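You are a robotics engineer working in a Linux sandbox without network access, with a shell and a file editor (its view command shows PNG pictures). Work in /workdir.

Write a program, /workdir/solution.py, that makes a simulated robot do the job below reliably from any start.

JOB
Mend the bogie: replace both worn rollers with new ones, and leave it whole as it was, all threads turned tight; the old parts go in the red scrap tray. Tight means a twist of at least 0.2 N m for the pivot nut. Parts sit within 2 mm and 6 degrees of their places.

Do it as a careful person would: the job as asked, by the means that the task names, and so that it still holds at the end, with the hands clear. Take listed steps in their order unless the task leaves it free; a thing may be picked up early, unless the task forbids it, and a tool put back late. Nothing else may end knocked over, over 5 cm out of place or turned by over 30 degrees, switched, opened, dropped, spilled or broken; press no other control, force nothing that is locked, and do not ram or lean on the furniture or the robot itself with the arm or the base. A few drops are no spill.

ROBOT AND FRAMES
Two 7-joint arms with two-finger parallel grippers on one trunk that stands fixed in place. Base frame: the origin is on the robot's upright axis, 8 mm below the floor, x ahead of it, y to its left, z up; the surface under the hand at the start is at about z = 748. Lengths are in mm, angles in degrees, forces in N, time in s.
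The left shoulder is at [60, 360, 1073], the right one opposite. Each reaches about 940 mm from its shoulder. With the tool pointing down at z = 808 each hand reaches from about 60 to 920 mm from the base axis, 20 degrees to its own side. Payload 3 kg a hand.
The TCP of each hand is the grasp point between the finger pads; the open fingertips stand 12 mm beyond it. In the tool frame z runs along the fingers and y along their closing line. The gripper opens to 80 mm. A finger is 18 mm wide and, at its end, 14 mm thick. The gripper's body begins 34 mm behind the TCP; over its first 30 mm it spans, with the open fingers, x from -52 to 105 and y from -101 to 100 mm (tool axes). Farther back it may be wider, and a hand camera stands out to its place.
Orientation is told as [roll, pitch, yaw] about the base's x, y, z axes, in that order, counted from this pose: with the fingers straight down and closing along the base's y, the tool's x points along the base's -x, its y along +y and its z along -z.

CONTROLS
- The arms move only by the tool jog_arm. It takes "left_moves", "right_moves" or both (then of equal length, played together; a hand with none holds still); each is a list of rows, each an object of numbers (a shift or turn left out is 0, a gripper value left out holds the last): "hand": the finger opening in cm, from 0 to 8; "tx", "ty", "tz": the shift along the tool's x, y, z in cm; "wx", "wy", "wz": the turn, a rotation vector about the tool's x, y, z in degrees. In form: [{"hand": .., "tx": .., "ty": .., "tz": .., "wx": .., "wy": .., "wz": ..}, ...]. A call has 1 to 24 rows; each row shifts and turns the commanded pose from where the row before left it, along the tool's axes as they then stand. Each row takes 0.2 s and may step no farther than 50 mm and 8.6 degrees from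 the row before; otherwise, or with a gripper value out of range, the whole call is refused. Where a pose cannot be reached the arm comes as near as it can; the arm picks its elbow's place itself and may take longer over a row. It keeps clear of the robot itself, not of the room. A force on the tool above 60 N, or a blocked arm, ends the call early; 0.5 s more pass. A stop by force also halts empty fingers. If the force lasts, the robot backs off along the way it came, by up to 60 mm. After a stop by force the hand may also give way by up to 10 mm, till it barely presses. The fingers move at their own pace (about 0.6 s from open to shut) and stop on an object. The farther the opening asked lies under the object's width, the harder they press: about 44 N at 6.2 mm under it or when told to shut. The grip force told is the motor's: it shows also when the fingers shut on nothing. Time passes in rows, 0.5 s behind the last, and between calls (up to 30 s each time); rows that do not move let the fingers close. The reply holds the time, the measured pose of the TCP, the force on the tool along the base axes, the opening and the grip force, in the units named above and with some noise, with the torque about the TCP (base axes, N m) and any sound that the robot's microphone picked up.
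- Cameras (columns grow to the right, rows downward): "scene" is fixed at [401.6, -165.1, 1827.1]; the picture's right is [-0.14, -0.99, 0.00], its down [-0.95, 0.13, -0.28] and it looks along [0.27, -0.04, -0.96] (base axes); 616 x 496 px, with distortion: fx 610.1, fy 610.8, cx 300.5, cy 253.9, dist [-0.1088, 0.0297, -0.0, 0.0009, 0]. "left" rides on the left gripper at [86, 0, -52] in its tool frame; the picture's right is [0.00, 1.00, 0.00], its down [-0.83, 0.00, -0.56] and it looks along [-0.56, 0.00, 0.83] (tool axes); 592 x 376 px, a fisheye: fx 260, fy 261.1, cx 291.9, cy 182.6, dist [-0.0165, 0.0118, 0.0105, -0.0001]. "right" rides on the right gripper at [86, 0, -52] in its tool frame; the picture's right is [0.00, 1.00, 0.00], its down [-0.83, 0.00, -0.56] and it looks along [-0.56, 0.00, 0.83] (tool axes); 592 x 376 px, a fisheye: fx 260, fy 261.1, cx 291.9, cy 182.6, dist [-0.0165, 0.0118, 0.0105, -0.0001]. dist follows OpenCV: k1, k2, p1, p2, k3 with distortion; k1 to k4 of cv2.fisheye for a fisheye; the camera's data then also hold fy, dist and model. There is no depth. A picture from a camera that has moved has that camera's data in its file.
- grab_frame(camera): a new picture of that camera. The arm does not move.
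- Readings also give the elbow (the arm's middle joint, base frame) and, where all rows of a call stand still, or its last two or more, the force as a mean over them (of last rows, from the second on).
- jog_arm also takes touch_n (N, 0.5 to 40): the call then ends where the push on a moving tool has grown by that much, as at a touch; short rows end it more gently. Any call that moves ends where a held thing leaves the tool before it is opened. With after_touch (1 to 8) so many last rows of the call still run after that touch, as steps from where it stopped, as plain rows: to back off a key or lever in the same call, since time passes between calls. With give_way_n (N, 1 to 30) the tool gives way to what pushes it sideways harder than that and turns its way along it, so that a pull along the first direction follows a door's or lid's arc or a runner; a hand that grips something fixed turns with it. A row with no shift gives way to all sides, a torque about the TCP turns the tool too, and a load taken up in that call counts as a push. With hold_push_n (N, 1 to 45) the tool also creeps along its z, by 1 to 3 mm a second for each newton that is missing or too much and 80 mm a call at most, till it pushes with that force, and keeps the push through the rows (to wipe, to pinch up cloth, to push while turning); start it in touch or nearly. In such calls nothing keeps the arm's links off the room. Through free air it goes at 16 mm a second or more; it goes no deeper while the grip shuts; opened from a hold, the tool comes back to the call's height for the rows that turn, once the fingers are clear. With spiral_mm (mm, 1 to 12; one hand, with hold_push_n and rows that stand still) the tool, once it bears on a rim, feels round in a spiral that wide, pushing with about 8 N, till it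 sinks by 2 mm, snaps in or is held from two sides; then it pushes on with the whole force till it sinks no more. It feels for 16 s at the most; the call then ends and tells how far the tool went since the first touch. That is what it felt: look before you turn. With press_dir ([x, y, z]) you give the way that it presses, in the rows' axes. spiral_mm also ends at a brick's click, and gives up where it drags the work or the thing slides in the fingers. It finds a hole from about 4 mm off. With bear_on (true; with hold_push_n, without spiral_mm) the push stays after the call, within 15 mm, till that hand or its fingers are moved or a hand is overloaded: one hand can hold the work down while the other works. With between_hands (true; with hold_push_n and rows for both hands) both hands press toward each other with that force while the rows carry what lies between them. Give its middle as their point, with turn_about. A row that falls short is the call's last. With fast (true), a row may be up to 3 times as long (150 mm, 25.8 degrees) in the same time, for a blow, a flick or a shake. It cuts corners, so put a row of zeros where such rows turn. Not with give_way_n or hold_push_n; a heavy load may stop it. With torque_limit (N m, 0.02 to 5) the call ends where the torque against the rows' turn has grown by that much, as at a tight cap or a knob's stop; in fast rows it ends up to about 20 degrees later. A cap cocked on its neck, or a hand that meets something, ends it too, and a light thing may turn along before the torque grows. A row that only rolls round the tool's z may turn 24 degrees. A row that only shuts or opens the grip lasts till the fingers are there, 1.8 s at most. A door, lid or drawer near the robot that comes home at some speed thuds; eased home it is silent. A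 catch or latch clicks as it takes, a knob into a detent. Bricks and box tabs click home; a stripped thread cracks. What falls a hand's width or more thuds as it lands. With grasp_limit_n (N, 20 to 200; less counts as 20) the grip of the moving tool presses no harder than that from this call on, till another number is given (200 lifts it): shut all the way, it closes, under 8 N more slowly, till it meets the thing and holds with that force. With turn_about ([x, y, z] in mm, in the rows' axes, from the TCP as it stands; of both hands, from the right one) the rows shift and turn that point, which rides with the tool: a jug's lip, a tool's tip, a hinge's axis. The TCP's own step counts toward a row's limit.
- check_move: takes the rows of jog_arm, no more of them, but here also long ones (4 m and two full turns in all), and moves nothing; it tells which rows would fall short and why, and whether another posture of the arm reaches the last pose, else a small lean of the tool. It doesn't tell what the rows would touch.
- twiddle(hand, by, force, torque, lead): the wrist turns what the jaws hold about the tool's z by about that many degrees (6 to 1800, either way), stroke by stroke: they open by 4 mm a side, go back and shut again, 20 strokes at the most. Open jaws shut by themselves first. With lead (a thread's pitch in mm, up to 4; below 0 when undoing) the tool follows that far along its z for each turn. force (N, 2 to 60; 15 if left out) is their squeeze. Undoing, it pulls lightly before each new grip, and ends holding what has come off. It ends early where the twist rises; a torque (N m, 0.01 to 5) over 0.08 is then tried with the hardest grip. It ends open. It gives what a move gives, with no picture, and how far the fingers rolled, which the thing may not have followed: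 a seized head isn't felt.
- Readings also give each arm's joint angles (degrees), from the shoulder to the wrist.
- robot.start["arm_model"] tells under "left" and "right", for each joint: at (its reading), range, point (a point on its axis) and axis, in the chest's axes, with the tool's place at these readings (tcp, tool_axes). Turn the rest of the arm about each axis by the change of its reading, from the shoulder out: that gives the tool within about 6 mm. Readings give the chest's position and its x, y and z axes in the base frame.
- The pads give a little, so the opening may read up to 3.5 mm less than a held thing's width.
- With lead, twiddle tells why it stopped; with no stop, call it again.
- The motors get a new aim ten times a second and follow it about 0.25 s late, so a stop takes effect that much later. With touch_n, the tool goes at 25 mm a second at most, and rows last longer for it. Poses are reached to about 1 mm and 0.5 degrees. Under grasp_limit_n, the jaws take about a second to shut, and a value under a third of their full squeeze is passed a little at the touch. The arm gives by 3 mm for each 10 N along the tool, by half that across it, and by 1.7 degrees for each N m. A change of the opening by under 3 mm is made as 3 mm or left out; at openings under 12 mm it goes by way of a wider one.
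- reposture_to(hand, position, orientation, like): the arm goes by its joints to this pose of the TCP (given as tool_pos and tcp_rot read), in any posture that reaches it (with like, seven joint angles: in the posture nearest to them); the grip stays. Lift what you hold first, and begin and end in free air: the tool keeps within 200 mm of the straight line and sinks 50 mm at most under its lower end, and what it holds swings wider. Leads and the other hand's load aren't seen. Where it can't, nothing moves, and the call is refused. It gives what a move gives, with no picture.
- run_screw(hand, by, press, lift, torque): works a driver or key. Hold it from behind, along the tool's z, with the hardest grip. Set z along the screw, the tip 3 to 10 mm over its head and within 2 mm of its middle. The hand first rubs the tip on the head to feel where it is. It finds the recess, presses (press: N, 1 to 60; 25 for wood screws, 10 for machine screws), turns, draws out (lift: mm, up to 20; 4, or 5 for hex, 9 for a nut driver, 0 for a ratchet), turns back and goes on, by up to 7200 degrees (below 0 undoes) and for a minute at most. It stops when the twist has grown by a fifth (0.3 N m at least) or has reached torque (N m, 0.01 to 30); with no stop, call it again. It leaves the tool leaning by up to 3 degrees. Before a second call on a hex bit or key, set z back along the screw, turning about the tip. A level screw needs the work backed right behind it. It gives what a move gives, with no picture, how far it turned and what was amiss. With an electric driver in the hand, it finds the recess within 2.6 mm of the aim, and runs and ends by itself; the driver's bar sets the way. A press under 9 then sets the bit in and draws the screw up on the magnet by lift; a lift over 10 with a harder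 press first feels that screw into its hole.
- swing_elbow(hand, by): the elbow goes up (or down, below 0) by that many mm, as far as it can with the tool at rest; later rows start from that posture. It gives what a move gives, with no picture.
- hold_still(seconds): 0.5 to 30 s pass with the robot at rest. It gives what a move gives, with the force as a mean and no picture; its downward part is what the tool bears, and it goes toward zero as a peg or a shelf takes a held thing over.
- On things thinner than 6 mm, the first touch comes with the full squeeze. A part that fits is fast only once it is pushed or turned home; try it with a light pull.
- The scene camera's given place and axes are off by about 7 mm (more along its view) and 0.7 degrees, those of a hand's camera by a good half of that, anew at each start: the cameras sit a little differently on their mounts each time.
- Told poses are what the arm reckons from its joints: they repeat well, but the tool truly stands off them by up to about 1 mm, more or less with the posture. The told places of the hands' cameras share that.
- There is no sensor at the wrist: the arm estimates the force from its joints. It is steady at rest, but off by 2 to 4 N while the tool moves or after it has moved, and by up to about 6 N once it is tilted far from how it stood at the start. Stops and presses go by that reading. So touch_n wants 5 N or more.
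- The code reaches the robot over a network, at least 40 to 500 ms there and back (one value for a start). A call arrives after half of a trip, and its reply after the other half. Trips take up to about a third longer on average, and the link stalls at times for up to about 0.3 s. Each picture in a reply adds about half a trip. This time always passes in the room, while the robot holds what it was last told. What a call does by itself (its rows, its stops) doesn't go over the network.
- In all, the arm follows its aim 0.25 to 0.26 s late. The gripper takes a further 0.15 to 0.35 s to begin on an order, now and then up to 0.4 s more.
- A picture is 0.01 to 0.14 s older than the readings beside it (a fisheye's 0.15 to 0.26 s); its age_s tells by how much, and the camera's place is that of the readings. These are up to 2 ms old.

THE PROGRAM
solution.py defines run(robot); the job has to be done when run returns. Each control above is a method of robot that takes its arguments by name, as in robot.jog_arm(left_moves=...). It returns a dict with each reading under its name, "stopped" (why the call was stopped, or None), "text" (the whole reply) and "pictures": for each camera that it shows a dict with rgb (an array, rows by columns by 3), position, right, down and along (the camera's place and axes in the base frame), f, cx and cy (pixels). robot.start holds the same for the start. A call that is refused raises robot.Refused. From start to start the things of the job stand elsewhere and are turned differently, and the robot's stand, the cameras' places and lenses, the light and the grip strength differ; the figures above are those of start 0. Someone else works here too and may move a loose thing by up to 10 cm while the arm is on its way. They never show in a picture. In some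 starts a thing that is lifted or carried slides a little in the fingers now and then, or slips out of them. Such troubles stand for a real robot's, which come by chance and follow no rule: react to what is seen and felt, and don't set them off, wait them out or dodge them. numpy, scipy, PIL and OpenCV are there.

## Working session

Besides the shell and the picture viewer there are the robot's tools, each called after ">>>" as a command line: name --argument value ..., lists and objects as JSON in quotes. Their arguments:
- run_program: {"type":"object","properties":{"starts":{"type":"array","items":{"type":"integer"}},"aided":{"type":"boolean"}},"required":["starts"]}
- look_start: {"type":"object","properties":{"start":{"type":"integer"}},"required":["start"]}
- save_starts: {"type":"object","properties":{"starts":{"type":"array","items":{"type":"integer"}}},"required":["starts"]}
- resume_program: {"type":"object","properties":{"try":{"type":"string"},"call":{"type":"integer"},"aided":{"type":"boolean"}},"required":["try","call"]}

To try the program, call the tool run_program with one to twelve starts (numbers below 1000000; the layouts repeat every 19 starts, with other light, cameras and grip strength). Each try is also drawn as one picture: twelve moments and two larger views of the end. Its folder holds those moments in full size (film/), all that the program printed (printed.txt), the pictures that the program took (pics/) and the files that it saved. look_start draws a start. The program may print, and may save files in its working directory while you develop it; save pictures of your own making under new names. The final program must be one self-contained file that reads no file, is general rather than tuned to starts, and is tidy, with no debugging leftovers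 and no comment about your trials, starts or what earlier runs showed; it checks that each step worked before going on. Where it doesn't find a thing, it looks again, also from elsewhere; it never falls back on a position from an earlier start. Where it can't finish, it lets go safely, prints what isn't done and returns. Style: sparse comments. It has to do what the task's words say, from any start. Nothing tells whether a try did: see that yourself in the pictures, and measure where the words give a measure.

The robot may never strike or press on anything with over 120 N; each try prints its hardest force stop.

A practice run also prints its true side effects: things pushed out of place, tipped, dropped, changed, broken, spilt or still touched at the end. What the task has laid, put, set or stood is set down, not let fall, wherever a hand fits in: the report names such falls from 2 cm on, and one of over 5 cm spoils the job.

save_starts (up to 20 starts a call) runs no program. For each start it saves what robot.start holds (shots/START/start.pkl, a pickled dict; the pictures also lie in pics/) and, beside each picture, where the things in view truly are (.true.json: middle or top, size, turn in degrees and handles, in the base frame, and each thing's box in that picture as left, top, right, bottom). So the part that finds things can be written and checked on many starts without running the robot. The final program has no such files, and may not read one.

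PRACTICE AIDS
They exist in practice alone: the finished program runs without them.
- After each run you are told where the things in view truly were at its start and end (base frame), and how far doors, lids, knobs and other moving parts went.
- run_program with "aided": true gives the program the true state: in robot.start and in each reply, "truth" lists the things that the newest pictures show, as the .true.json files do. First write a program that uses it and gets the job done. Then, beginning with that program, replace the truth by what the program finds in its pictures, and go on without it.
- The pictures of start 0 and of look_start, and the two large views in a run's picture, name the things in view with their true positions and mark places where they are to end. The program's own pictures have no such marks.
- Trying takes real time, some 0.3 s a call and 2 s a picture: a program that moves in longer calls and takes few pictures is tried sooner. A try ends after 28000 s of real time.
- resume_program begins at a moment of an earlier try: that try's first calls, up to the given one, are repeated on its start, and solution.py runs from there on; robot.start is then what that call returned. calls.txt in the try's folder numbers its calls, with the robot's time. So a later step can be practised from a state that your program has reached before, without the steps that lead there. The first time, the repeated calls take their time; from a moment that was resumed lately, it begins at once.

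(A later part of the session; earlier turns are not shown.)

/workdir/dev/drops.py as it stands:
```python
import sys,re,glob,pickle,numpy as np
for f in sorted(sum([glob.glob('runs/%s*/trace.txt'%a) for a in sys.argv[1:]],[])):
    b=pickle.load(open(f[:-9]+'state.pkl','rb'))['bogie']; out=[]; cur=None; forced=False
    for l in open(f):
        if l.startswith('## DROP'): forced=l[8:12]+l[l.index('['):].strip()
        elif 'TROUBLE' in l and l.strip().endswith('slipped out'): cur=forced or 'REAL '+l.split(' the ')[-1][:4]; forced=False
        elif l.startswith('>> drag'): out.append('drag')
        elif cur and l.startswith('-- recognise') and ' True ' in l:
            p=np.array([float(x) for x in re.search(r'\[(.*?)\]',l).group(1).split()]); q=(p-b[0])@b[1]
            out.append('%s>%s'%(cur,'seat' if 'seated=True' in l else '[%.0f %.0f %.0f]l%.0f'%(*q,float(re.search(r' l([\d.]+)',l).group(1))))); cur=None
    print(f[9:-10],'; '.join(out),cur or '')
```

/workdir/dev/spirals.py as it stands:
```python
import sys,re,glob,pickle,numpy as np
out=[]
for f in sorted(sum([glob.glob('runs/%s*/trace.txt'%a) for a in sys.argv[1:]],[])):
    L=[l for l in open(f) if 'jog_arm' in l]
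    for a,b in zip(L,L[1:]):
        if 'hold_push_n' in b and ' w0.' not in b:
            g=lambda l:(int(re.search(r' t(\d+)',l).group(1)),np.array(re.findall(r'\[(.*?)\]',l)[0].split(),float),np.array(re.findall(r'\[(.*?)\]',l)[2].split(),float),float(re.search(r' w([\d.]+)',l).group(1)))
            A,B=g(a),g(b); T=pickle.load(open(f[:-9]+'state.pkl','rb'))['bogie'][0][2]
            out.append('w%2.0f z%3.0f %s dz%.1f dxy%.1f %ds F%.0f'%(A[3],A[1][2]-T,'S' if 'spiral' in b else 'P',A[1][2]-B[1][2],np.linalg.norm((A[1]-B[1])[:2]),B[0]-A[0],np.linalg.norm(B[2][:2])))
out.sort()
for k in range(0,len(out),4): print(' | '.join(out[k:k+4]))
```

```bash
cd /workdir; python3 dev/drops.py 023; python3 dev/spirals.py 023
```

```text
start13 pivo[-39 102 147]>[-43 76 7]l0; new [24 100 120]>[80 121 29]l90 new [-21 178 148]
start14  pivo[-32 28 148]
start16 pivo[-39 111 147]>[-36 108 7]l0; new [-47 100 115]>[-29 112 30]l0; new [-29 112 114]>[-30 109 30]l0 
start17  new [-48 24 163]
start18 side[-0 -1 130]>seat; new [-47 50 164]>[-25 264 30]l0 new [47 1 163]
start19 pivo[-79 151 71]>[-70 175 7]l0; worn[-258 -13 162]>[-228 -36 30]l0; REAL worn>seat; REAL worn>seat worn[-29 100 142]
start22 pivo[-19 33 148]>[-0 37 37]l90; drag; drag; drag; drag 
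start24 REAL pivo>[37 -39 32]l0; new [266 -68 164]>[271 -67 30]l0 new [-48 1 163]
start26 pivo[-4 47 148]>[-23 184 7]l0; side[114 48 145]>[140 61 5]l0; side[141 62 77]>[140 60 5]l0 
start28 pivo[-23 27 148]>[-54 247 7]l0; REAL side>[-77 94 11]l7; worn[-273 10 78]>[-274 10 36]l1; REAL new >[73 -90 29]l90; drag; drag; drag; drag; drag 
start29 pivo[-47 37 148]>[89 137 12]l90; pivo[89 142 85]>[118 176 7]l0; new [49 25 164]>[322 80 29]l4; pivo[-198 159 80]>[-199 159 8]l0 
w45 z121 P dz8.1 dxy0.3 2s F4 | w58 z 85 P dz0.0 dxy0.1 2s F8 | w58 z 86 P dz0.0 dxy0.1 2s F10 | w58 z 87 P dz0.1 dxy0.1 2s F3
w58 z107 P dz19.6 dxy0.4 2s F3 | w58 z109 S dz22.3 dxy0.1 19s F19 | w58 z126 P dz17.4 dxy0.1 2s F6 | w58 z126 S dz39.4 dxy0.5 6s F1
w58 z155 P dz28.8 dxy0.1 2s F6Traceback (most recent call last):
  File "/workdir/dev/drops.py", line 3, in <module>
    b=pickle.load(open(f[:-9]+'state.pkl','rb'))['bogie']; out=[]; cur=None; forced=False
                  ~~~~^^^^^^^^^^^^^^^^^^^^^^^^^
FileNotFoundError: [Errno 2] No such file or directory: 'runs/023_start30/state.pkl'
```

```bash
cd /workdir; ls; ls dev; cat dev/build.sh; wc -l dev/p*.py
```

```text
__pycache__
dev
pics
runs
shots
solution.py
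start0
v
bak1
bak2
base0.py
base1.py
bdrop.sh
build.sh
ctx.sh
dropper.py
drops.py
e1.py
e2.py
e3.py
e4.py
e5.py
e6.py
e7.py
e8.py
ed.py
find_test.py
found0.pkl
found1.pkl
grip_test.py
inhand.py
lib.py
mkresume.py
mont.py
p1_geom.py
p2_parts.py
p3_vision.py
p4_arm.py
p5_job.py
plan_test.py
slides.py
spirals.py
t.py
tr.sh
trace.py
util.py
vis0.py
x_stats.py
cd /workdir; cat dev/p[0-9]_*.py > solution.py; [ "$1" = final ] || cat dev/trace.py >> solution.py; python3 -m py_compile solution.py && wc -l solution.py
   97 dev/p1_geom.py
  115 dev/p2_parts.py
  303 dev/p3_vision.py
  178 dev/p4_arm.py
  744 dev/p5_job.py
   29 dev/plan_test.py
 1466 total
```

```bash
cd /workdir; cat dev/p1_geom.py dev/p2_parts.py dev/p4_arm.py
```

```text
"""Mends the bogie: nut and side plate off, worn rollers into the tray, new rollers on, plate and nut back."""
from collections import namedtuple
from contextlib import suppress
from itertools import product, takewhile

import cv2
import numpy as np
from scipy import ndimage
from scipy.spatial.transform import Rotation

UP = np.array([0.0, 0.0, 1.0])
FINGERS_DOWN = np.diag([-1.0, 1.0, -1.0])


class Trouble(Exception):
    """A step did not work out as planned."""


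class Pose(namedtuple("Pose", "p R")):
    def __matmul__(self, other):
        return Pose(self.p + self.R @ other.p, self.R @ other.R)

    def inverse(self):
        return Pose(-self.R.T @ self.p, self.R.T)

    def place(self, points):
        return points @ self.R.T + self.p

    def raised(self, dz):
        return Pose(self.p + UP * dz, self.R)

    def at_height(self, z):
        return self.raised(z - self.p[2])


def vec(*values):
    return np.array(values, float)


def norm(v):
    return float(np.linalg.norm(v))


def apart(a, b):
    """Level distance between two poses."""
    return norm((a.p - b.p)[:2])


def wrap(angle, period=360):
    return (angle + period / 2) % period - period / 2


def turn(rotvec):
    return Rotation.from_rotvec(np.array(rotvec, float), degrees=True).as_matrix()


def rotvec(R):
    return Rotation.from_matrix(R).as_rotvec(degrees=True)


def spin(yaw):
    c, s = np.cos(np.radians(yaw)), np.sin(np.radians(yaw))
    return np.array([[c, -s, 0], [s, c, 0], [0, 0, 1]])


def bearing(v):
    return float(np.degrees(np.arctan2(v[1], v[0])))


def lean(R):
    """Angle between the z axis and the upright, whichever end is up."""
    return float(np.degrees(np.arccos(min(1.0, abs(R[2, 2])))))


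def aim(yaw, tilt=0):
    """Tool axes with a level closing line; the fingers lean by tilt toward the heading yaw."""
    return spin(yaw) @ turn([0, -tilt, 0]) @ FINGERS_DOWN


def yaw_of(R):
    return bearing(R[:, 1]) - 90


def circle(radius, x=0.0, count=48):
    a = np.arange(count) * 2 * np.pi / count
    return np.column_stack([x + radius * np.cos(a), radius * np.sin(a), np.zeros(count)])


def prism(outline, height):
    return np.vstack([outline + UP * height / 2, outline - UP * height / 2])


def lattice(*spans, step):
    """Points that fill a box, corners included."""
    return np.array(list(product(*(np.linspace(a, b, 1 + int(np.ceil(abs(b - a) / step))) for a, b in spans))))


# Sizes in mm; heights are counted from the bench.
BENCH = 748.0
PIN_OFFSET = 48.0
ROLLER_SEAT = 38.0
PLATE_TOP = 109.0
STUD_TOP = 127.5
THREAD_LENGTH = 12.5
TRAY_HALF = vec(100, 75)
TRAY_FLOOR = 4.0
FINGERTIP = 12.3

# A part's z is along its hole. Rims are the edges on its end faces; width is what the jaws close on.
Part = namedtuple("Part", "name tone hull rims height width")
ROLLER_HULL = np.vstack([prism(circle(r), h) for r, h in ((29, 54), (28.2, 58), (26, 60))])
PLATE_OUTLINE = np.vstack([circle(17, -PIN_OFFSET), circle(17, PIN_OFFSET), [[0, 23, 0], [0, -23, 0]]])
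TRAY_OUTLINE = np.array([[x, y, 0] for x in (-1, 1) for y in (-1, 1)]) * vec(*TRAY_HALF, 0)
HEXAGON = circle(14.2, count=6)
PLATE = Part("side plate", "blue", prism(PLATE_OUTLINE, 10), [circle(9.7, -PIN_OFFSET), circle(9.7, PIN_OFFSET)], 10, 46)
NEW = Part("new roller", "orange", ROLLER_HULL, [circle(21)], 60, 58)
WORN = Part("worn roller", "brown", ROLLER_HULL, [], 60, 58)
NUT = Part("pivot nut", "steel", prism(HEXAGON, 15), [0.98 * HEXAGON, circle(8.5)], 15, 25)
TRAY = Part("scrap tray", "red", prism(TRAY_OUTLINE, 36), [], 36, 150)

ON_SIDE = turn([90, 0, 0])
UPSIDE_DOWN = turn([180, 0, 0])


def size_of(part):
    return np.hypot(*part.hull[:, :2].T).max()


def righted(part, pose):
    """The same pose to the eye, with z upward and, for a tipped part, with y upward as well."""
    R = pose.R if pose.R[2, 2] >= 0 else pose.R @ UPSIDE_DOWN
    if lean(R) < 45:
        return Pose(pose.p, R)
    if part is PLATE:
        return Pose(pose.p, R if R[2, 1] >= 0 else R @ spin(180))
    return Pose(pose.p, spin(bearing(R[:, 2]) + 90) @ turn([lean(R), 0, 0]))


def resting(part, R, floor):
    return Pose(UP * (floor - np.min(part.hull @ R[2])), R)


def rests(part, floor):
    """The ways in which a part may lie on a level surface, at the base frame's axis."""
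    yaws = {PLATE.name: range(0, 180, 10), TRAY.name: range(0, 180, 10), NUT.name: range(0, 60, 15)}
    ways = [spin(yaw) for yaw in yaws.get(part.name, [0])]
    if part.name not in (PLATE.name, TRAY.name):
        ways += [spin(yaw) @ ON_SIDE for yaw in range(0, 180, 15)]
    return [resting(part, R, floor) for R in ways]


def leans(part, floor):
    """The ways in which a fallen part may lean against something."""
    tips = [(30, 0, 0), (60, 0, 0)] + [(90, 0, 0), (0, 25, 0), (0, 50, 0)] * (part is PLATE)
    return [resting(part, spin(yaw) @ turn(tip), floor) for tip in tips for yaw in range(0, 360, 24)]


def sliding(part, pose, shift, rise=0.0):
    """Freedom of a fit for a part on a level surface; an upright roller shows no turn."""
    return [shift, shift, rise, 0, 0, 0 if part.hull is ROLLER_HULL and lean(pose.R) < 45 else 10]


def finger_boxes(opening):
    inner = opening / 2
    boxes = [((-10, 10), (inner, inner + 15), (-7, FINGERTIP)), ((-10, 10), (inner + 7, inner + 22), (-20, -7)),
             ((-11, 11), (inner + 8, inner + 28), (-34, -20))]
    return [(x, (side * y[0], side * y[1]), z) for x, y, z in boxes for side in (-1, 1)]


def solid(pose, top, radius, half=(0, 0), offset=(0, 0)):
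    """An upright block with round corners, as a row of numbers."""
    yaw = bearing(pose.R[:, 0])
    x, y, _ = pose.p + spin(yaw) @ vec(*offset, 0)
    return [x, y, np.cos(np.radians(yaw)), np.sin(np.radians(yaw)), *half, radius, top]


def gaps(points, solids):
    """Level distance of each point from each solid."""
    x, y, c, s, half_x, half_y, radius, _ = np.array(solids).T
    dx, dy = points[:, :1] - x, points[:, 1:2] - y
    return np.hypot(np.maximum(np.abs(c * dx + s * dy) - half_x, 0),
                    np.maximum(np.abs(c * dy - s * dx) - half_y, 0)) - radius


def inside(points, solids, margin=0):
    return np.any((gaps(points, solids) < margin) & (points[:, 2:] < np.array(solids)[:, -1] - 1), 1)


def solids_of(part, pose):
    top = pose.place(part.hull)[:, 2].max()
    if part is TRAY:
        walls = [solid(pose, top, 2, TRAY_HALF * along, (TRAY_HALF - 2) * along[::-1] * side)
                 for along in np.eye(2) for side in (-1, 1)]
        return walls + [solid(pose, top - part.height + TRAY_FLOOR, 0, TRAY_HALF)]
    if part is PLATE:
        radius = 5 + 16 * np.hypot(*pose.R[:2, 1])
        return [solid(pose, top, radius, (max(0, 65 * np.hypot(*pose.R[:2, 0]) - radius), 0))]
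    if lean(pose.R) < 30:
        return [solid(pose, top, size_of(part))]
    return [solid(Pose(pose.p, spin(bearing(pose.R[:, 2]))), top, 0, (part.height / 2, size_of(part)))]


def frame_solids(bogie):
    """The fixed parts of the bogie, whose pose lies on the bench under the stud."""
    z = bogie.p[2]
    pins = [solid(bogie, z + PLATE_TOP, 9, offset=(side * PIN_OFFSET, 0)) for side in (-1, 1)]
    bolts = [solid(bogie, z + 13, 8, offset=corner) for corner in product((-63, 63), (-44, 44))]
    stud = [solid(bogie, z + STUD_TOP, 9), solid(bogie, z + PLATE_TOP - PLATE.height, 11)]
    beam, block = solid(bogie, z + ROLLER_SEAT - 1, 20, (PIN_OFFSET - 2, 0)), solid(bogie, z + 26, 0, (35, 40))
    return [*pins, *bolts, *stud, beam, block, solid(bogie, z + 7, 0, (75, 57))]


STILL = {"tx": 0.0}
SHORTEST_STRETCH, EASY_STRETCH, LONGEST_STRETCH = 300.0, 690.0, 710.0
ROLL_MIDDLE = -45.0
EASY_POSTURE = vec(0, -22, 0, 141, 0, 62, 0)
HAND_BAR = [((-20, 20), (y, y + 17), (-50, -33)) for y in range(-102, 102, 17)]
HAND_BODY = np.vstack([
    lattice((-16, 16), (-96, 96), (-33, -33), step=11), lattice((-24, 24), (-104, 104), (-98, -50), step=16),
    lattice((-54, -30), (-17, 17), (-44, -44), step=12), lattice((95, 95), (-15, 15), (-46, -46), step=10),
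    lattice((35, 113), (-15, 15), (-64, -64), step=15), lattice((-26, 26), (-100, -48), (-160, -110), step=18),
    *(circle(50, count=20) - UP * z for z in range(96, 161, 16))])
WRIST_UNDERSIDE = np.vstack([circle(r, count=r // 3) for r in (12, 31, 50)]) - UP * 65


def hand_points(opening):
    return np.vstack([HAND_BODY] + [lattice(*box, step=10) for box in finger_boxes(opening)])


class Arm:
    """One arm with its camera.

    load is the item in the jaws, held its pose in the tool frame and span its width between the fingers.
    target is the tool pose that the arm is working toward, and mishaps are the targets that gave trouble.
    """

    def __init__(self, robot, hand, readings):
        self.robot, self.hand, self.readings = robot, hand, readings
        self.side = 1 if hand == "left" else -1
        self.shoulder = vec(60, 360 * self.side, 0) + readings["chest position"]
        self.home = Pose(vec(480, 400 * self.side, 1080), aim(0))
        self.mount = np.zeros(6)
        self.load = self.held = self.span = None
        self.target, self.mishaps = self.home, []

    def read(self, name):
        return self.readings[f"{self.hand}_{name}"]

    @property
    def pose(self):
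        turned = Rotation.from_euler("xyz", self.read("tcp_rot"), degrees=True).as_matrix()
        return Pose(vec(*self.read("tool_pos")), turned @ FINGERS_DOWN)

    @property
    def opening(self):
        return self.read("gripper_width")

    def load_over(self, place):
        return (self.pose @ self.held).p[2] - place.p[2]

    def azimuth(self, point):
        return bearing(point - self.shoulder)

    def wrist(self, tool):
        flange = tool.p - 207 * tool.R[:, 2]
        inward = self.shoulder - flange
        inward -= tool.R[:, 2] * (inward @ tool.R[:, 2])
        return flange + 88 * inward / norm(inward)

    def stretch(self, tool):
        return norm(self.wrist(tool) - self.shoulder)

    def roll(self, tool):
        """How far the last joint stands from the middle of its range."""
        return wrap(self.side * (yaw_of(tool.R) - self.azimuth(tool.p)) - ROLL_MIDDLE)

    def within_reach(self, tool, longest):
        """The pose, shifted level toward the shoulder or away from it as far as the arm needs."""
        stretch = self.stretch(tool)
        shift = np.clip(stretch, SHORTEST_STRETCH - 15, longest) - stretch
        return Pose(tool.p + spin(self.azimuth(tool.p))[:, 0] * shift, tool.R)

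    def viewpoint(self, point, height, swing=0):
        """A tool pose that high above the point and aimed at it."""
        for tilt in (10, 20, 30, 40) if abs(swing) < 45 else (10,):
            R = aim(self.azimuth(point) + swing, tilt)
            tool = Pose(point + R[:, 2] * height / R[2, 2], R)
            if self.stretch(tool) < EASY_STRETCH:
                break
        return self.within_reach(tool, EASY_STRETCH)

    def mishap(self, what):
        self.mishaps.append(self.target)
        return Trouble(what)

    def call(self, control, **arguments):
        try:
            reply = getattr(self.robot, control)(**arguments)
        except self.robot.Refused as refusal:
            raise Trouble(f"{control} was refused: {refusal}") from refusal
        self.readings.update(reply)
        return reply["stopped"]

    def jog(self, rows, **options):
        """Plays the rows and tells why they stopped, if they did."""
        for k in range(0, len(rows), 24):
            stopped = self.call("jog_arm", **{f"{self.hand}_moves": rows[k:k + 24]}, **options)
            if self.load:
                self.check_load(stopped)
            if stopped:
                return stopped
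        return None

    def check_load(self, stopped):
        if stopped and "left the tool" in stopped:
            self.call("hold_still", seconds=1)
        if self.opening < max(self.span - 12, 3):
            item, self.load = self.load, None
            item.pose, item.lost = self.pose @ self.held, True
            raise Trouble(f"the {item.part.name} slipped out")

    def way(self, goal, count):
        """Poses from here to the goal, by a way that stays within reach and keeps the last joint in range."""
        start = self.pose
        swing = wrap(yaw_of(goal.R) - yaw_of(start.R))
        slew = self.azimuth(goal.p) - self.azimuth(start.p)
        roll = self.read("joint angles")[6] - ROLL_MIDDLE
        swing = min((swing + k for k in (0, -360, 360)), key=lambda s: abs(roll + self.side * (s - slew)))
        bend = rotvec(start.R.T @ spin(-swing) @ goal.R)
        longest = max(self.stretch(start), self.stretch(goal), EASY_STRETCH)
        between = [Pose(start.p + (goal.p - start.p) * share, spin(swing * share) @ start.R @ turn(bend * share))
                   for share in np.arange(1, count) / count]
        return [start, *(self.within_reach(pose, longest) if abs(swing) > 10 else pose for pose in between), goal]

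    def rows(self, goal, step):
        count = 1
        while True:
            poses = self.way(goal, count)
            moves = [a.inverse() @ b for a, b in zip(poses, poses[1:])]
            excess = max(max(norm(move.p) / step, norm(rotvec(move.R)) / 6.5) for move in moves)
            if excess <= 1:
                return [dict(zip(("tx", "ty", "tz", "wx", "wy", "wz"), [*(move.p / 10).tolist(), *rotvec(move.R).tolist()]))
                        for move in moves]
            count = int(np.ceil(count * excess))

    def is_at(self, goal, within):
        return norm(self.pose.p - goal.p) < within and norm(rotvec(self.pose.R.T @ goal.R)) < within

    def move(self, goal, step=40, opening=None, within=3.0):
        for _ in range(3):
            rows = self.rows(goal, min(step, 30) if self.load else step) + [STILL] * (1 + (within < 2))
            if opening is not None:
                rows[0]["hand"] = opening / 10
            stopped = self.jog(rows)
            if stopped:
                raise self.mishap(f"the {self.hand} arm was stopped: {stopped}")
            if self.is_at(goal, within):
                return
        if not self.is_at(goal, 3):
            raise self.mishap(f"the {self.hand} arm falls short")

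    def is_twisted(self):
        return np.abs(self.read("joint angles") - EASY_POSTURE)[[0, 2, 4]].max() > 95

    def untwist(self):
        self.jog(self.rows(self.home, 30))
        self.call("reposture_to", hand=self.hand, position=self.home.p.tolist(), orientation=[0, 0, 0],
                  like=EASY_POSTURE.tolist())

    def rise(self, z, step=40):
        if self.pose.p[2] < z - 3:
            self.move(self.pose.at_height(z), step, within=5)

    def creep(self, goal, touch=7):
        """Moves slowly to the goal; tells whether something was touched on the way."""
        return bool(self.jog(self.rows(goal, 4) + [STILL], touch_n=touch))

    def bear_down(self, rows, force, **options):
        return self.jog(rows, hold_push_n=force, press_dir=(self.pose.R.T @ -UP).tolist(), **options)

    def jaws(self, opening):
        self.jog([{"hand": min(opening, 80) / 10}])

    def look(self):
        picture = self.robot.grab_frame(camera=self.hand)["pictures"][self.hand]
        tool = self.pose
        screens = [tool.place(lattice(*box, step=200)) for box in HAND_BAR + finger_boxes(self.opening)]
        return View(picture, self.mount, screens)
```

```bash
cd /workdir; sed -n 1,420p dev/p5_job.py
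```

```text
CRUISE = 200.0
DETOUR = 100.0
WORK_AREA = (720, 0), (330, 640)

# Where an item is to go: poses() lists the choices, entry is how far it slides over a pin, watch is an item to be
# looked at first, toll weighs against a mere stop on the way, and hover is the room left for the fingers under it.
Goal = namedtuple("Goal", "poses reached entry watch toll hover", defaults=(0, None, 0, 0))


class Item:
    """A loose part. seats are its places on the bogie; lost means that pose is only where it was last known."""

    def __init__(self, part, pose, seats=(), seated=False):
        self.part, self.pose, self.seats, self.seated = part, pose, seats, seated
        self.lost = False
        self.missed_at = []


def variants(part, pose):
    """The poses that look the same as this one."""
    if part is PLATE:
        return [pose]
    spins = range(0, 360, 60 if part is NUT else 15)
    return [Pose(pose.p, pose.R @ flip @ spin(a)) for flip in (np.eye(3), UPSIDE_DOWN) for a in spins]


def finger_depth(tilt):
    return FINGERTIP * np.cos(np.radians(tilt)) + 10 * abs(np.sin(np.radians(tilt)))


def standing_grips(part, cramped):
    if part.hull is ROLLER_HULL:
        yaws = range(0, 360, 5 if cramped else 15)
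        tilts = range(-54, 43, 3) if cramped else (0, 10, 18, 25, 32, -25, -35, -48)
        return [Pose(UP * (23 if cramped else 18), aim(yaw, tilt)) for yaw in yaws for tilt in tilts]
    if part is PLATE:
        yaws, spots = (0, 180), [(x, 1.2) for x in ((0, -25, 25) if cramped else (0,))]
    else:
        yaws, spots = range(0, 360, 30 if cramped else 60), [(0, 2)] + [(0, 6)] * cramped
    return [Pose(vec(x, 0, gap + finger_depth(tilt) - part.height / 2), aim(yaw, tilt))
            for x, gap in spots for yaw in yaws for tilt in (range(-30, 31, 15) if cramped else (0,))]


def lying_grips(part, cramped):
    """Grips in axes with x along the hole and z up."""
    if part is PLATE:
        return [Pose(vec(0, y, 22), aim(yaw, tilt)) for y in (0, -25, 25) for yaw in (90, 270) for tilt in (0, -20, 20)]
    if part is NUT:
        ways = [Pose(vec(-tilt / 15, 0, max(4, finger_depth(tilt) - 11)), aim(0, tilt)) for tilt in (-48, 0, 27)]
    else:
        ways = [Pose(vec(-np.clip(tilt / 2, -15, 15), 0, 2), aim(0, tilt)) for tilt in (-55, -40, -20, 0, 20, 35)]
    if cramped:
        rolls = (0,) if part is NUT else (0, -15, 15, -30, 30)
        ways = [Pose(np.zeros(3), turn([roll, 0, 0])) @ way for way in ways for roll in rolls]
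        ways += [Pose(UP * 0.3 * part.width, aim(90, tilt)) for tilt in range(-55, 36, 10)]
    return [Pose(np.zeros(3), spin(yaw)) @ way for way in ways for yaw in (0, 180)]


def grips(item, cramped=False):
    """Tool poses at which the jaws can close on the item; many more, and shallower, for a cramped place."""
    pose = righted(item.part, item.pose)
    if lean(pose.R) < 45:
        return [pose @ grip for grip in standing_grips(item.part, cramped)]
    return [Pose(pose.p, pose.R[:, [2, 0, 1]]) @ grip for grip in lying_grips(item.part, cramped)]


def presses(item):
    """Tool poses at which the shut fingers bear on top of the item."""
    part, (p, R) = item.part, item.pose
    top = np.max(part.hull[np.abs(part.hull[:, 0]) < 30] @ R[2])
    return [Pose(p + R[:, 0] * x + UP * (top + finger_depth(tilt)), aim(yaw, tilt))
            for x in ((0, -25, 25) if part is PLATE else (0,)) for yaw in range(0, 360, 15) for tilt in (0, 20, -20)]


def above(tool, distance):
    """The tool pose drawn back upward, square to its closing line."""
    way = UP - tool.R[:, 1] * tool.R[2, 1]
    return Pose(tool.p + way * distance / norm(way), tool.R)


def places_of(goals):
    return [(goal, pose) for goal in goals if not (goal.watch and goal.watch.lost) for pose in goal.poses()]


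def leeway(part):
    """How far a part may have slid down in the jaws."""
    return 9 + part.height / 4


def opening_for(part, cramped=False):
    return min(80, part.width + (12 if cramped else 25))


class Job:
    def __init__(self, robot):
        self.robot = robot
        readings = dict(robot.start)
        self.arms = [Arm(robot, hand, readings) for hand in ("left", "right")]
        self.bench = BENCH
        self.items = []
        self.main = self.bogie = self.map = None
        self.nut = self.plate = self.tray = None
        self.worn, self.new = [], []

    # Getting about

    @property
    def cruise(self):
        return self.bench + CRUISE

    def park(self, arm):
        if not arm.is_at(arm.home, 10):
            self.fly(arm, arm.home)

    def safe_height(self, arm, goal):
        """The tool's height for a level way; a load is carried no higher than it needs to pass over things."""
        if not arm.load:
            return self.cruise
        points = np.vstack([hand_points(arm.opening), arm.held.place(arm.load.part.hull), arm.held.p])
        swept = np.vstack([pose.at_height(0).place(points) for pose in arm.way(goal, 30)])
        solids = np.array(self.solids())
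        ground = np.where(gaps(swept, solids) < 8, solids[:, -1], self.bench + NEW.height).max(1)
        ground[self.map.room(swept) < 15] = self.bench + STUD_TOP
        return np.max(ground - swept[:, 2]) + leeway(arm.load.part)

    def fly(self, arm, goal, opening=None):
        height = self.safe_height(arm, goal)
        arm.rise(height)
        if not arm.load and arm.is_twisted():
            arm.untwist()
        arm.move(goal.at_height(max(goal.p[2], height)), opening=opening)

    def carry(self, arm, goal):
        """Flies the load to above the goal; a roller goes round the front of the bogie rather than over its stud."""
        ends = self.bogie.inverse().place(np.array([(tool @ arm.held).p for tool in (arm.pose, goal)]))
        if arm.load.part.hull is ROLLER_HULL and ends[0, 0] * ends[1, 0] < 0 and ends[:, 1].min() < DETOUR:
            for (x, y, _), tool in zip(ends, arm.way(goal, 3)[1:]):
                if y < DETOUR:
                    corner = self.bogie.place(vec(np.clip(x, -130, 130), DETOUR, 0))
                    self.fly(arm, Pose(corner - tool.R @ arm.held.p, tool.R))
        self.fly(arm, goal)

    def travel(self, arm, goal, opening=None, within=3.0):
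        for other in self.arms:
            if other is not arm:
                self.park(other)
        if apart(arm.pose, goal) > 12 or norm(rotvec(arm.pose.R.T @ goal.R)) > 12:
            self.fly(arm, goal, opening)
        if not arm.is_at(goal, within / 2):
            arm.move(goal, opening=opening, within=within)

    def nearest_arm(self, point):
        return min(self.arms, key=lambda arm: norm(arm.shoulder - point) + 100 * arm.is_at(arm.home, 10))

    def view_of(self, point, arm, swing=0, height=None):
        self.travel(arm, arm.viewpoint(point, height or self.cruise + 10 - point[2], swing), 80)
        return arm.look()

    def overview(self, attempt):
        """Pictures of the whole bench from both hands; each attempt takes them from elsewhere."""
        x, y, yaw = ((560, 260, -15), (620, 170, 10), (540, 440, -35))[attempt % 3]
        views = []
        for arm in self.arms:
            self.travel(arm, Pose(vec(x, y * arm.side, 1110), aim(yaw * arm.side, 15)), 80)
            views.append(arm.look())
        return views

    # Finding things

    def survey(self):
        for attempt in range(3):
            views = self.overview(attempt)
            ways = [way for dz in (-15, -5, 5) for way in rests(PLATE, BENCH + PLATE_TOP - PLATE.height + dz)]
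            for match in search(PLATE, views, ways, WORK_AREA, loose_z=10)[:2]:
                close = self.measure_bogie(match.pose) if match.contrast > 0.35 else None
                if close:
                    return self.take_stock(views + close)
        raise Trouble("the bogie cannot be found")

    def measure_bogie(self, plate):
        """Places the bogie and both hand cameras from close pictures of the side plate and one touch."""
        self.main, helper = sorted(self.arms, key=lambda arm: norm(arm.shoulder - plate.p))
        aside = [self.view_of(plate.p, helper, swing * helper.side, height) for swing, height in ((0, 150), (-35, 100))]
        views = [self.view_of(plate.p, self.main, 0, 140)]
        plate = fit(PLATE, plate, views, [10, 10, 6, 0, 0, 5], spans=(20, 14, 8, 5, 3))
        if agreement(PLATE, plate, views) < 0.45:
            return None
        plate = Pose(plate.p, spin(wrap(bearing(plate.R[:, 0]) - 90, 180) + 90))
        facing = bearing(plate.R[:, 0]) - 90
        for swing, height in ((-130, 105), (-90, 70), (-35, 70), (30, 70)):
            self.main.move(Pose(plate.p + UP * height, aim(facing + swing * self.main.side)), within=1.9)
            views.append(self.main.look())
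            plate = fit(PLATE, plate, views, [5, 5, 8, 0, 0, 5], spans=(20, 14, 8, 5, 3, 3), calibrate=True)
        if agreement(PLATE, plate, views) < 0.6:
            return None
        self.main.move(Pose(plate.p + UP * 40, aim(facing)), opening=46, within=1.9)
        if not self.main.creep(self.main.pose.raised(-40)):
            raise Trouble("the side plate cannot be felt")
        top = self.main.pose.p[2] - FINGERTIP
        self.main.rise(top + 60)
        if abs(top - plate.p[2] - PLATE.height / 2) > 8:
            raise Trouble("the side plate is not where it is seen")
        plate = plate.at_height(top - PLATE.height / 2)
        plate = fit(PLATE, plate, views, [5, 5, 0, 0, 0, 5], spans=(10, 6, 4, 3, 3), calibrate=True)
        fit(PLATE, plate, aside, [0.3, 0.3, 0.3, 0, 0, 0], spans=(20, 14, 8, 5, 3, 3), calibrate=True)
        self.bench = top - PLATE_TOP
        self.bogie = plate.at_height(self.bench)
        return views + aside

    def take_stock(self, views):
        bogie = self.bogie
        plate_seat = bogie.raised(PLATE_TOP - PLATE.height / 2)
        nut_seat = bogie.raised(PLATE_TOP + THREAD_LENGTH + NUT.height / 2)
        pins = [bogie @ Pose(vec(side * PIN_OFFSET, 0, ROLLER_SEAT + NEW.height / 2), np.eye(3)) for side in (-1, 1)]
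        self.plate = Item(PLATE, plate_seat, [plate_seat], seated=True)
        self.nut = Item(NUT, nut_seat, [nut_seat], seated=True)
        self.worn = [Item(WORN, pin, pins, seated=True) for pin in pins]
        self.tray = Item(TRAY, bogie)
        self.new = [Item(NEW, bogie, pins) for _ in pins]
        self.items = [self.plate, self.nut, *self.worn]
        self.map = BenchMap(views, self.bench, self.solids(), bogie.p)
        for item in (self.tray, *self.new):
            if not self.recognise(item, views[:2], WORK_AREA):
                self.comb_bench(item)
            self.items.append(item)
        self.new.sort(key=lambda item: -min(norm(item.pose.p - arm.shoulder) for arm in self.arms))
        self.map = BenchMap(views, self.bench, self.solids(), bogie.p)

    def solids(self, *without):
        known = [item for item in self.items if item not in without and not item.lost
                 and all(arm.load is not item for arm in self.arms)]
        return frame_solids(self.bogie) + [s for item in known for s in solids_of(item.part, item.pose)]

    def in_tray(self, pose, margin=0):
        return bool(np.all(np.abs(self.tray.pose.inverse().place(pose.p)[:2]) < TRAY_HALF - margin))

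    def is_free(self, item, pose):
        """Whether no part of the same shape is known to be there."""
        return all(apart(other.pose, pose) > 40 for other in self.items
                   if other is not item and not other.lost and other.part.hull is item.part.hull)

    def recognise(self, item, views, area):
        """Seeks the item on its seats and in an area of the bench; in three views, however it may have fallen."""
        part, solids = item.part, self.solids(item)
        for view in views:
            view.solids = solids
        for seat in item.seats:
            if self.is_free(item, seat) and sits_at(part, seat, views):
                item.pose, item.seated, item.lost = seat, True, False
                return True

        def possible(point):
            mirage = sum(norm((point - place.p)[:2]) < 15 for place in item.missed_at) > 1
            return self.may_hold(item, point) and not inside(point[None], solids)[0] and not mirage

        matches = search(part, views, rests(part, self.bench), area, possible)
        if len(views) > 2 and part is not TRAY:
            if part is not NUT:
                matches += search(part, views, leans(part, self.bench), area, possible)
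            for level in (25, PLATE_TOP):
                matches += search(part, views, rests(part, self.bench + level), (self.bogie.p[:2], (90, 90)))
        for _, agreed, score, pose in sorted(matches, key=lambda match: -match.merit):
            if len(views) < 3 and part is not TRAY and self.in_tray(pose):
                pose = fit(part, pose.raised(TRAY_FLOOR), views, sliding(part, pose, 10))
                agreed = agreement(part, pose, views)
            plain = agreed > 0.58 and score > 0.2 if part is NUT and len(views) > 2 else agreed > 0.45 and score > 0.3
            if plain and self.may_hold(item, pose.p) and self.has_room(part, pose, solids) and self.is_free(item, pose):
                item.pose, item.seated, item.lost = righted(part, pose), False, False
                if part is PLATE and item.pose.R[:, 0] @ self.bogie.R[:, 0] < 0:
                    item.pose = Pose(pose.p, item.pose.R @ spin(180))
                return True
        return False

    def may_hold(self, item, point):
        """Whether the item can be there: one that has been found before can only have moved to bare bench."""
        return self.map.room(point) > -12 if item in self.items else self.map.holds(point)

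    def has_room(self, part, pose, solids):
        outline = pose.place(part.hull)
        underside = outline[:, 2].min()
        if part is NUT and inside(pose.at_height(underside + 4).p[None], solids, 6)[0]:
            return False
        return inside(outline, solids, -3).mean() < 0.2 and underside > self.bench - 6

    def comb_bench(self, item):
        for attempt in range(3):
            if self.recognise(item, self.overview(attempt), WORK_AREA):
                return
        item.missed_at.clear()
        raise Trouble(f"the {item.part.name} cannot be found")

    def find(self, item):
        """Looks for an item from three sides where it was last known, and then wherever an overview shows it."""
        for _ in range(6):
            spot, item.lost = item.pose.at_height(self.bench), True
            arm = self.nearest_arm(spot.p)
            views = [self.view_of(spot.p, arm, swing * arm.side) for swing in (-80, 0, 80)]
            if not self.recognise(item, views, (spot.p[:2], (250, 250))):
                item.missed_at.append(spot)
                self.comb_bench(item)
            elif apart(spot, item.pose) < 80:
                return

    def follow(self, item, view):
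        """Updates the item's pose from a picture; tells whether it still lies about where it was."""
        before, view.solids = item.pose, self.solids(item)
        pose = fit(item.part, before, [view], sliding(item.part, before, 6), spans=(12, 8, 5, 3, 3))
        if agreement(item.part, pose, [view]) < (0.55 if item.part is NUT else 0.4):
            item.lost = True
            raise Trouble(f"the {item.part.name} is no longer where it was")
        item.pose = pose
        return apart(before, pose) < 10 and norm(rotvec(before.R.T @ pose.R)) < 10

    # Choosing grips and places

    def effort(self, arm, tool, hand, solids, slack=0):
        """How awkward a tool pose is; infinite if it is out of reach or the hand would hit something."""
        stretches = arm.stretch(tool), arm.stretch(tool.at_height(self.cruise))
        if max(stretches) > LONGEST_STRETCH + slack or min(stretches) < SHORTEST_STRETCH - 5 * slack:
            return np.inf
        if abs(arm.roll(tool)) > 145 + slack or tool.R[2, 2] > -0.5 or abs(tool.R[2, 1]) > 0.55:
            return np.inf
        points = np.vstack([tool.place(hand), arm.wrist(tool) + WRIST_UNDERSIDE])
        low = points[points[:, 2] < max(points[:, 2].min(), self.bench + STUD_TOP) + 20]
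        clearance = np.maximum(gaps(low, solids), 4 * (low[:, 2:] - np.array(solids)[:, -1])).min(0)
        if clearance.min() < 3 - slack or low[:, 2].min() < self.bench + 0.5 - slack:
            return np.inf
        room = np.min(self.map.room(points) + 0.25 * (points[:, 2] - self.bench))
        mishaps = sum(apart(pose, tool) < 30 and norm(rotvec(pose.R.T @ tool.R)) < 20 for pose in arm.mishaps)
        posture = lean(tool.R) / 12 + 6 * abs(tool.R[2, 1]) + ((arm.roll(tool) - 25) / 90) ** 2
        squeeze = np.sum(np.maximum(0, 22 - clearance) ** 2) / 60 + max(0, 20 - room) / 6
        return posture + squeeze + max(0, max(stretches) - 660) / 15 + 10 * mishaps

    def best_place(self, arm, item, held, places, slack=0):
        """The least effort, with its goal and pose, among (goal, pose) pairs."""
        hand, solids, to_tool = hand_points(opening_for(item.part)), self.solids(item), held.inverse()
        options = [(goal.toll + self.effort(arm, pose @ to_tool, hand, solids, slack), goal, pose) for goal, pose in places]
        return min(options, key=lambda option: option[0], default=(np.inf, None, None))

    def best_grip(self, item, places):
        """The arm, grip and opening that suit both the place where the item lies and one of the others."""
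        solids, least, best = self.solids(item), np.inf, None
        for cramped in (False, True):
            opening = opening_for(item.part, cramped)
            hand = hand_points(opening)
            options = [(self.effort(arm, grip, hand, solids) + 3 * cramped, arm, grip)
                       for grip in grips(item, cramped) for arm in self.arms]
            for effort, arm, grip in sorted(options, key=lambda option: option[0])[:150]:
                if effort < least:
                    worthwhile = [(goal, pose) for goal, pose in places if effort + goal.toll < least]
                    effort += self.best_place(arm, item, grip.inverse() @ item.pose, worthwhile)[0]
                if effort < least:
                    least, best = effort, (arm, grip, opening)
            if least < 12:
                break
        return best

    def best_drag(self, item):
        """The arm, the press and the shift that slide the item to a more open place."""
        outline, solids, hand = item.pose.place(item.part.hull), self.solids(item), hand_points(0)
        walls = [s for s in solids if s[-1] > outline[:, 2].min() + 3]
        snags, room = inside(outline, walls, -1).sum(), min(0, self.map.room(outline).min() - 5)

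        def passable(shift):
            return inside(outline + shift, walls, -2).sum() <= snags and self.map.room(outline + shift).min() >= room

        shifts = [shift for heading in circle(1, count=24)
                  for shift in takewhile(passable, np.outer(range(5, 150, 5), heading))]
        shifts = np.array([np.zeros(3)] + [shift for shift in shifts if norm(shift) > 22])
        gains = self.appeal(item, item.pose.p + shifts, walls)[0]
        starts = [(self.effort(arm, press, hand, solids), arm, press) for press in presses(item) for arm in self.arms]
        starts = sorted(starts, key=lambda start: start[0])[:12]
        for k in takewhile(bool, np.argsort(-gains)):
            options = [(effort + max(self.effort(arm, Pose(press.p + shifts[k] * share, press.R), hand, solids)
                                     for share in np.linspace(0.1, 1, 7)), arm, press) for effort, arm, press in starts]
            effort, arm, press = min(options, key=lambda option: option[0])
            if effort < np.inf:
                return arm, press, shifts[k]
        return None

    def appeal(self, item, points, solids):
        """How well each point of the bench suits the item, and the room there; a roller's should suit both arms."""
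        room = np.minimum(gaps(points, solids).min(1), self.map.room(points) - 30) - size_of(item.part)
        arms = self.arms if item.part.hull is ROLLER_HULL else [self.main]
        reach = np.max([np.linalg.norm((points - arm.shoulder)[:, :2], axis=1) for arm in arms], 0)
        distance = np.linalg.norm((points - self.bogie.p)[:, :2], axis=1)
        return np.minimum(room, 70) - 0.15 * distance - np.maximum(reach - 700, 0) / len(arms) ** 2, room

    def free_spots(self, item, count=3):
        points = self.bogie.p + lattice((-300, 0), (-300, 300), (0, 0), step=20)
        merit, room = self.appeal(item, points, self.solids(item))
        spots = []
        for k in np.argsort(-merit):
            if room[k] > 5 and len(spots) < count and all(norm(points[k] - spot) > 50 for spot in spots):
                spots.append(points[k])
        return spots

    def on_bench(self, item, tips=(0, 180), toll=0, hover=0):
        def poses():
            ways = [resting(item.part, spin(yaw) @ turn([tip, 0, 0]), hover) for yaw in range(0, 360, 30) for tip in tips]
            return [Pose(spot + way.p, way.R) for spot in self.free_spots(item) for way in ways]

        def reached():
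            return lean(item.pose.R) < 5 and item.pose.p[2] < self.bench + item.part.height / 2 + 3

        return Goal(poses, reached, toll=toll, hover=hover)

    def stops(self, item, toll=0):
        """Ways to set the item down for a new grip, the handiest first."""
        stops = [self.on_bench(item, toll=toll)]
        if item.part.hull is not ROLLER_HULL:
            stops.append(self.on_bench(item, (0, 15, 165, 180), toll + 10, hover=7))
        if item.part is PLATE:
            return stops + [self.on_bench(item, (60, 120), toll + 40, hover=1)]
        return stops + [self.on_bench(item, (90,), toll + 40)]

    def into_tray(self, item):
        def poses():
            z = TRAY_FLOOR + (WORN.height - TRAY.height) / 2
            grid = [*product((-52, 52), (0, -25, 25)), *product((-63, 63), (-38, 38))]
```

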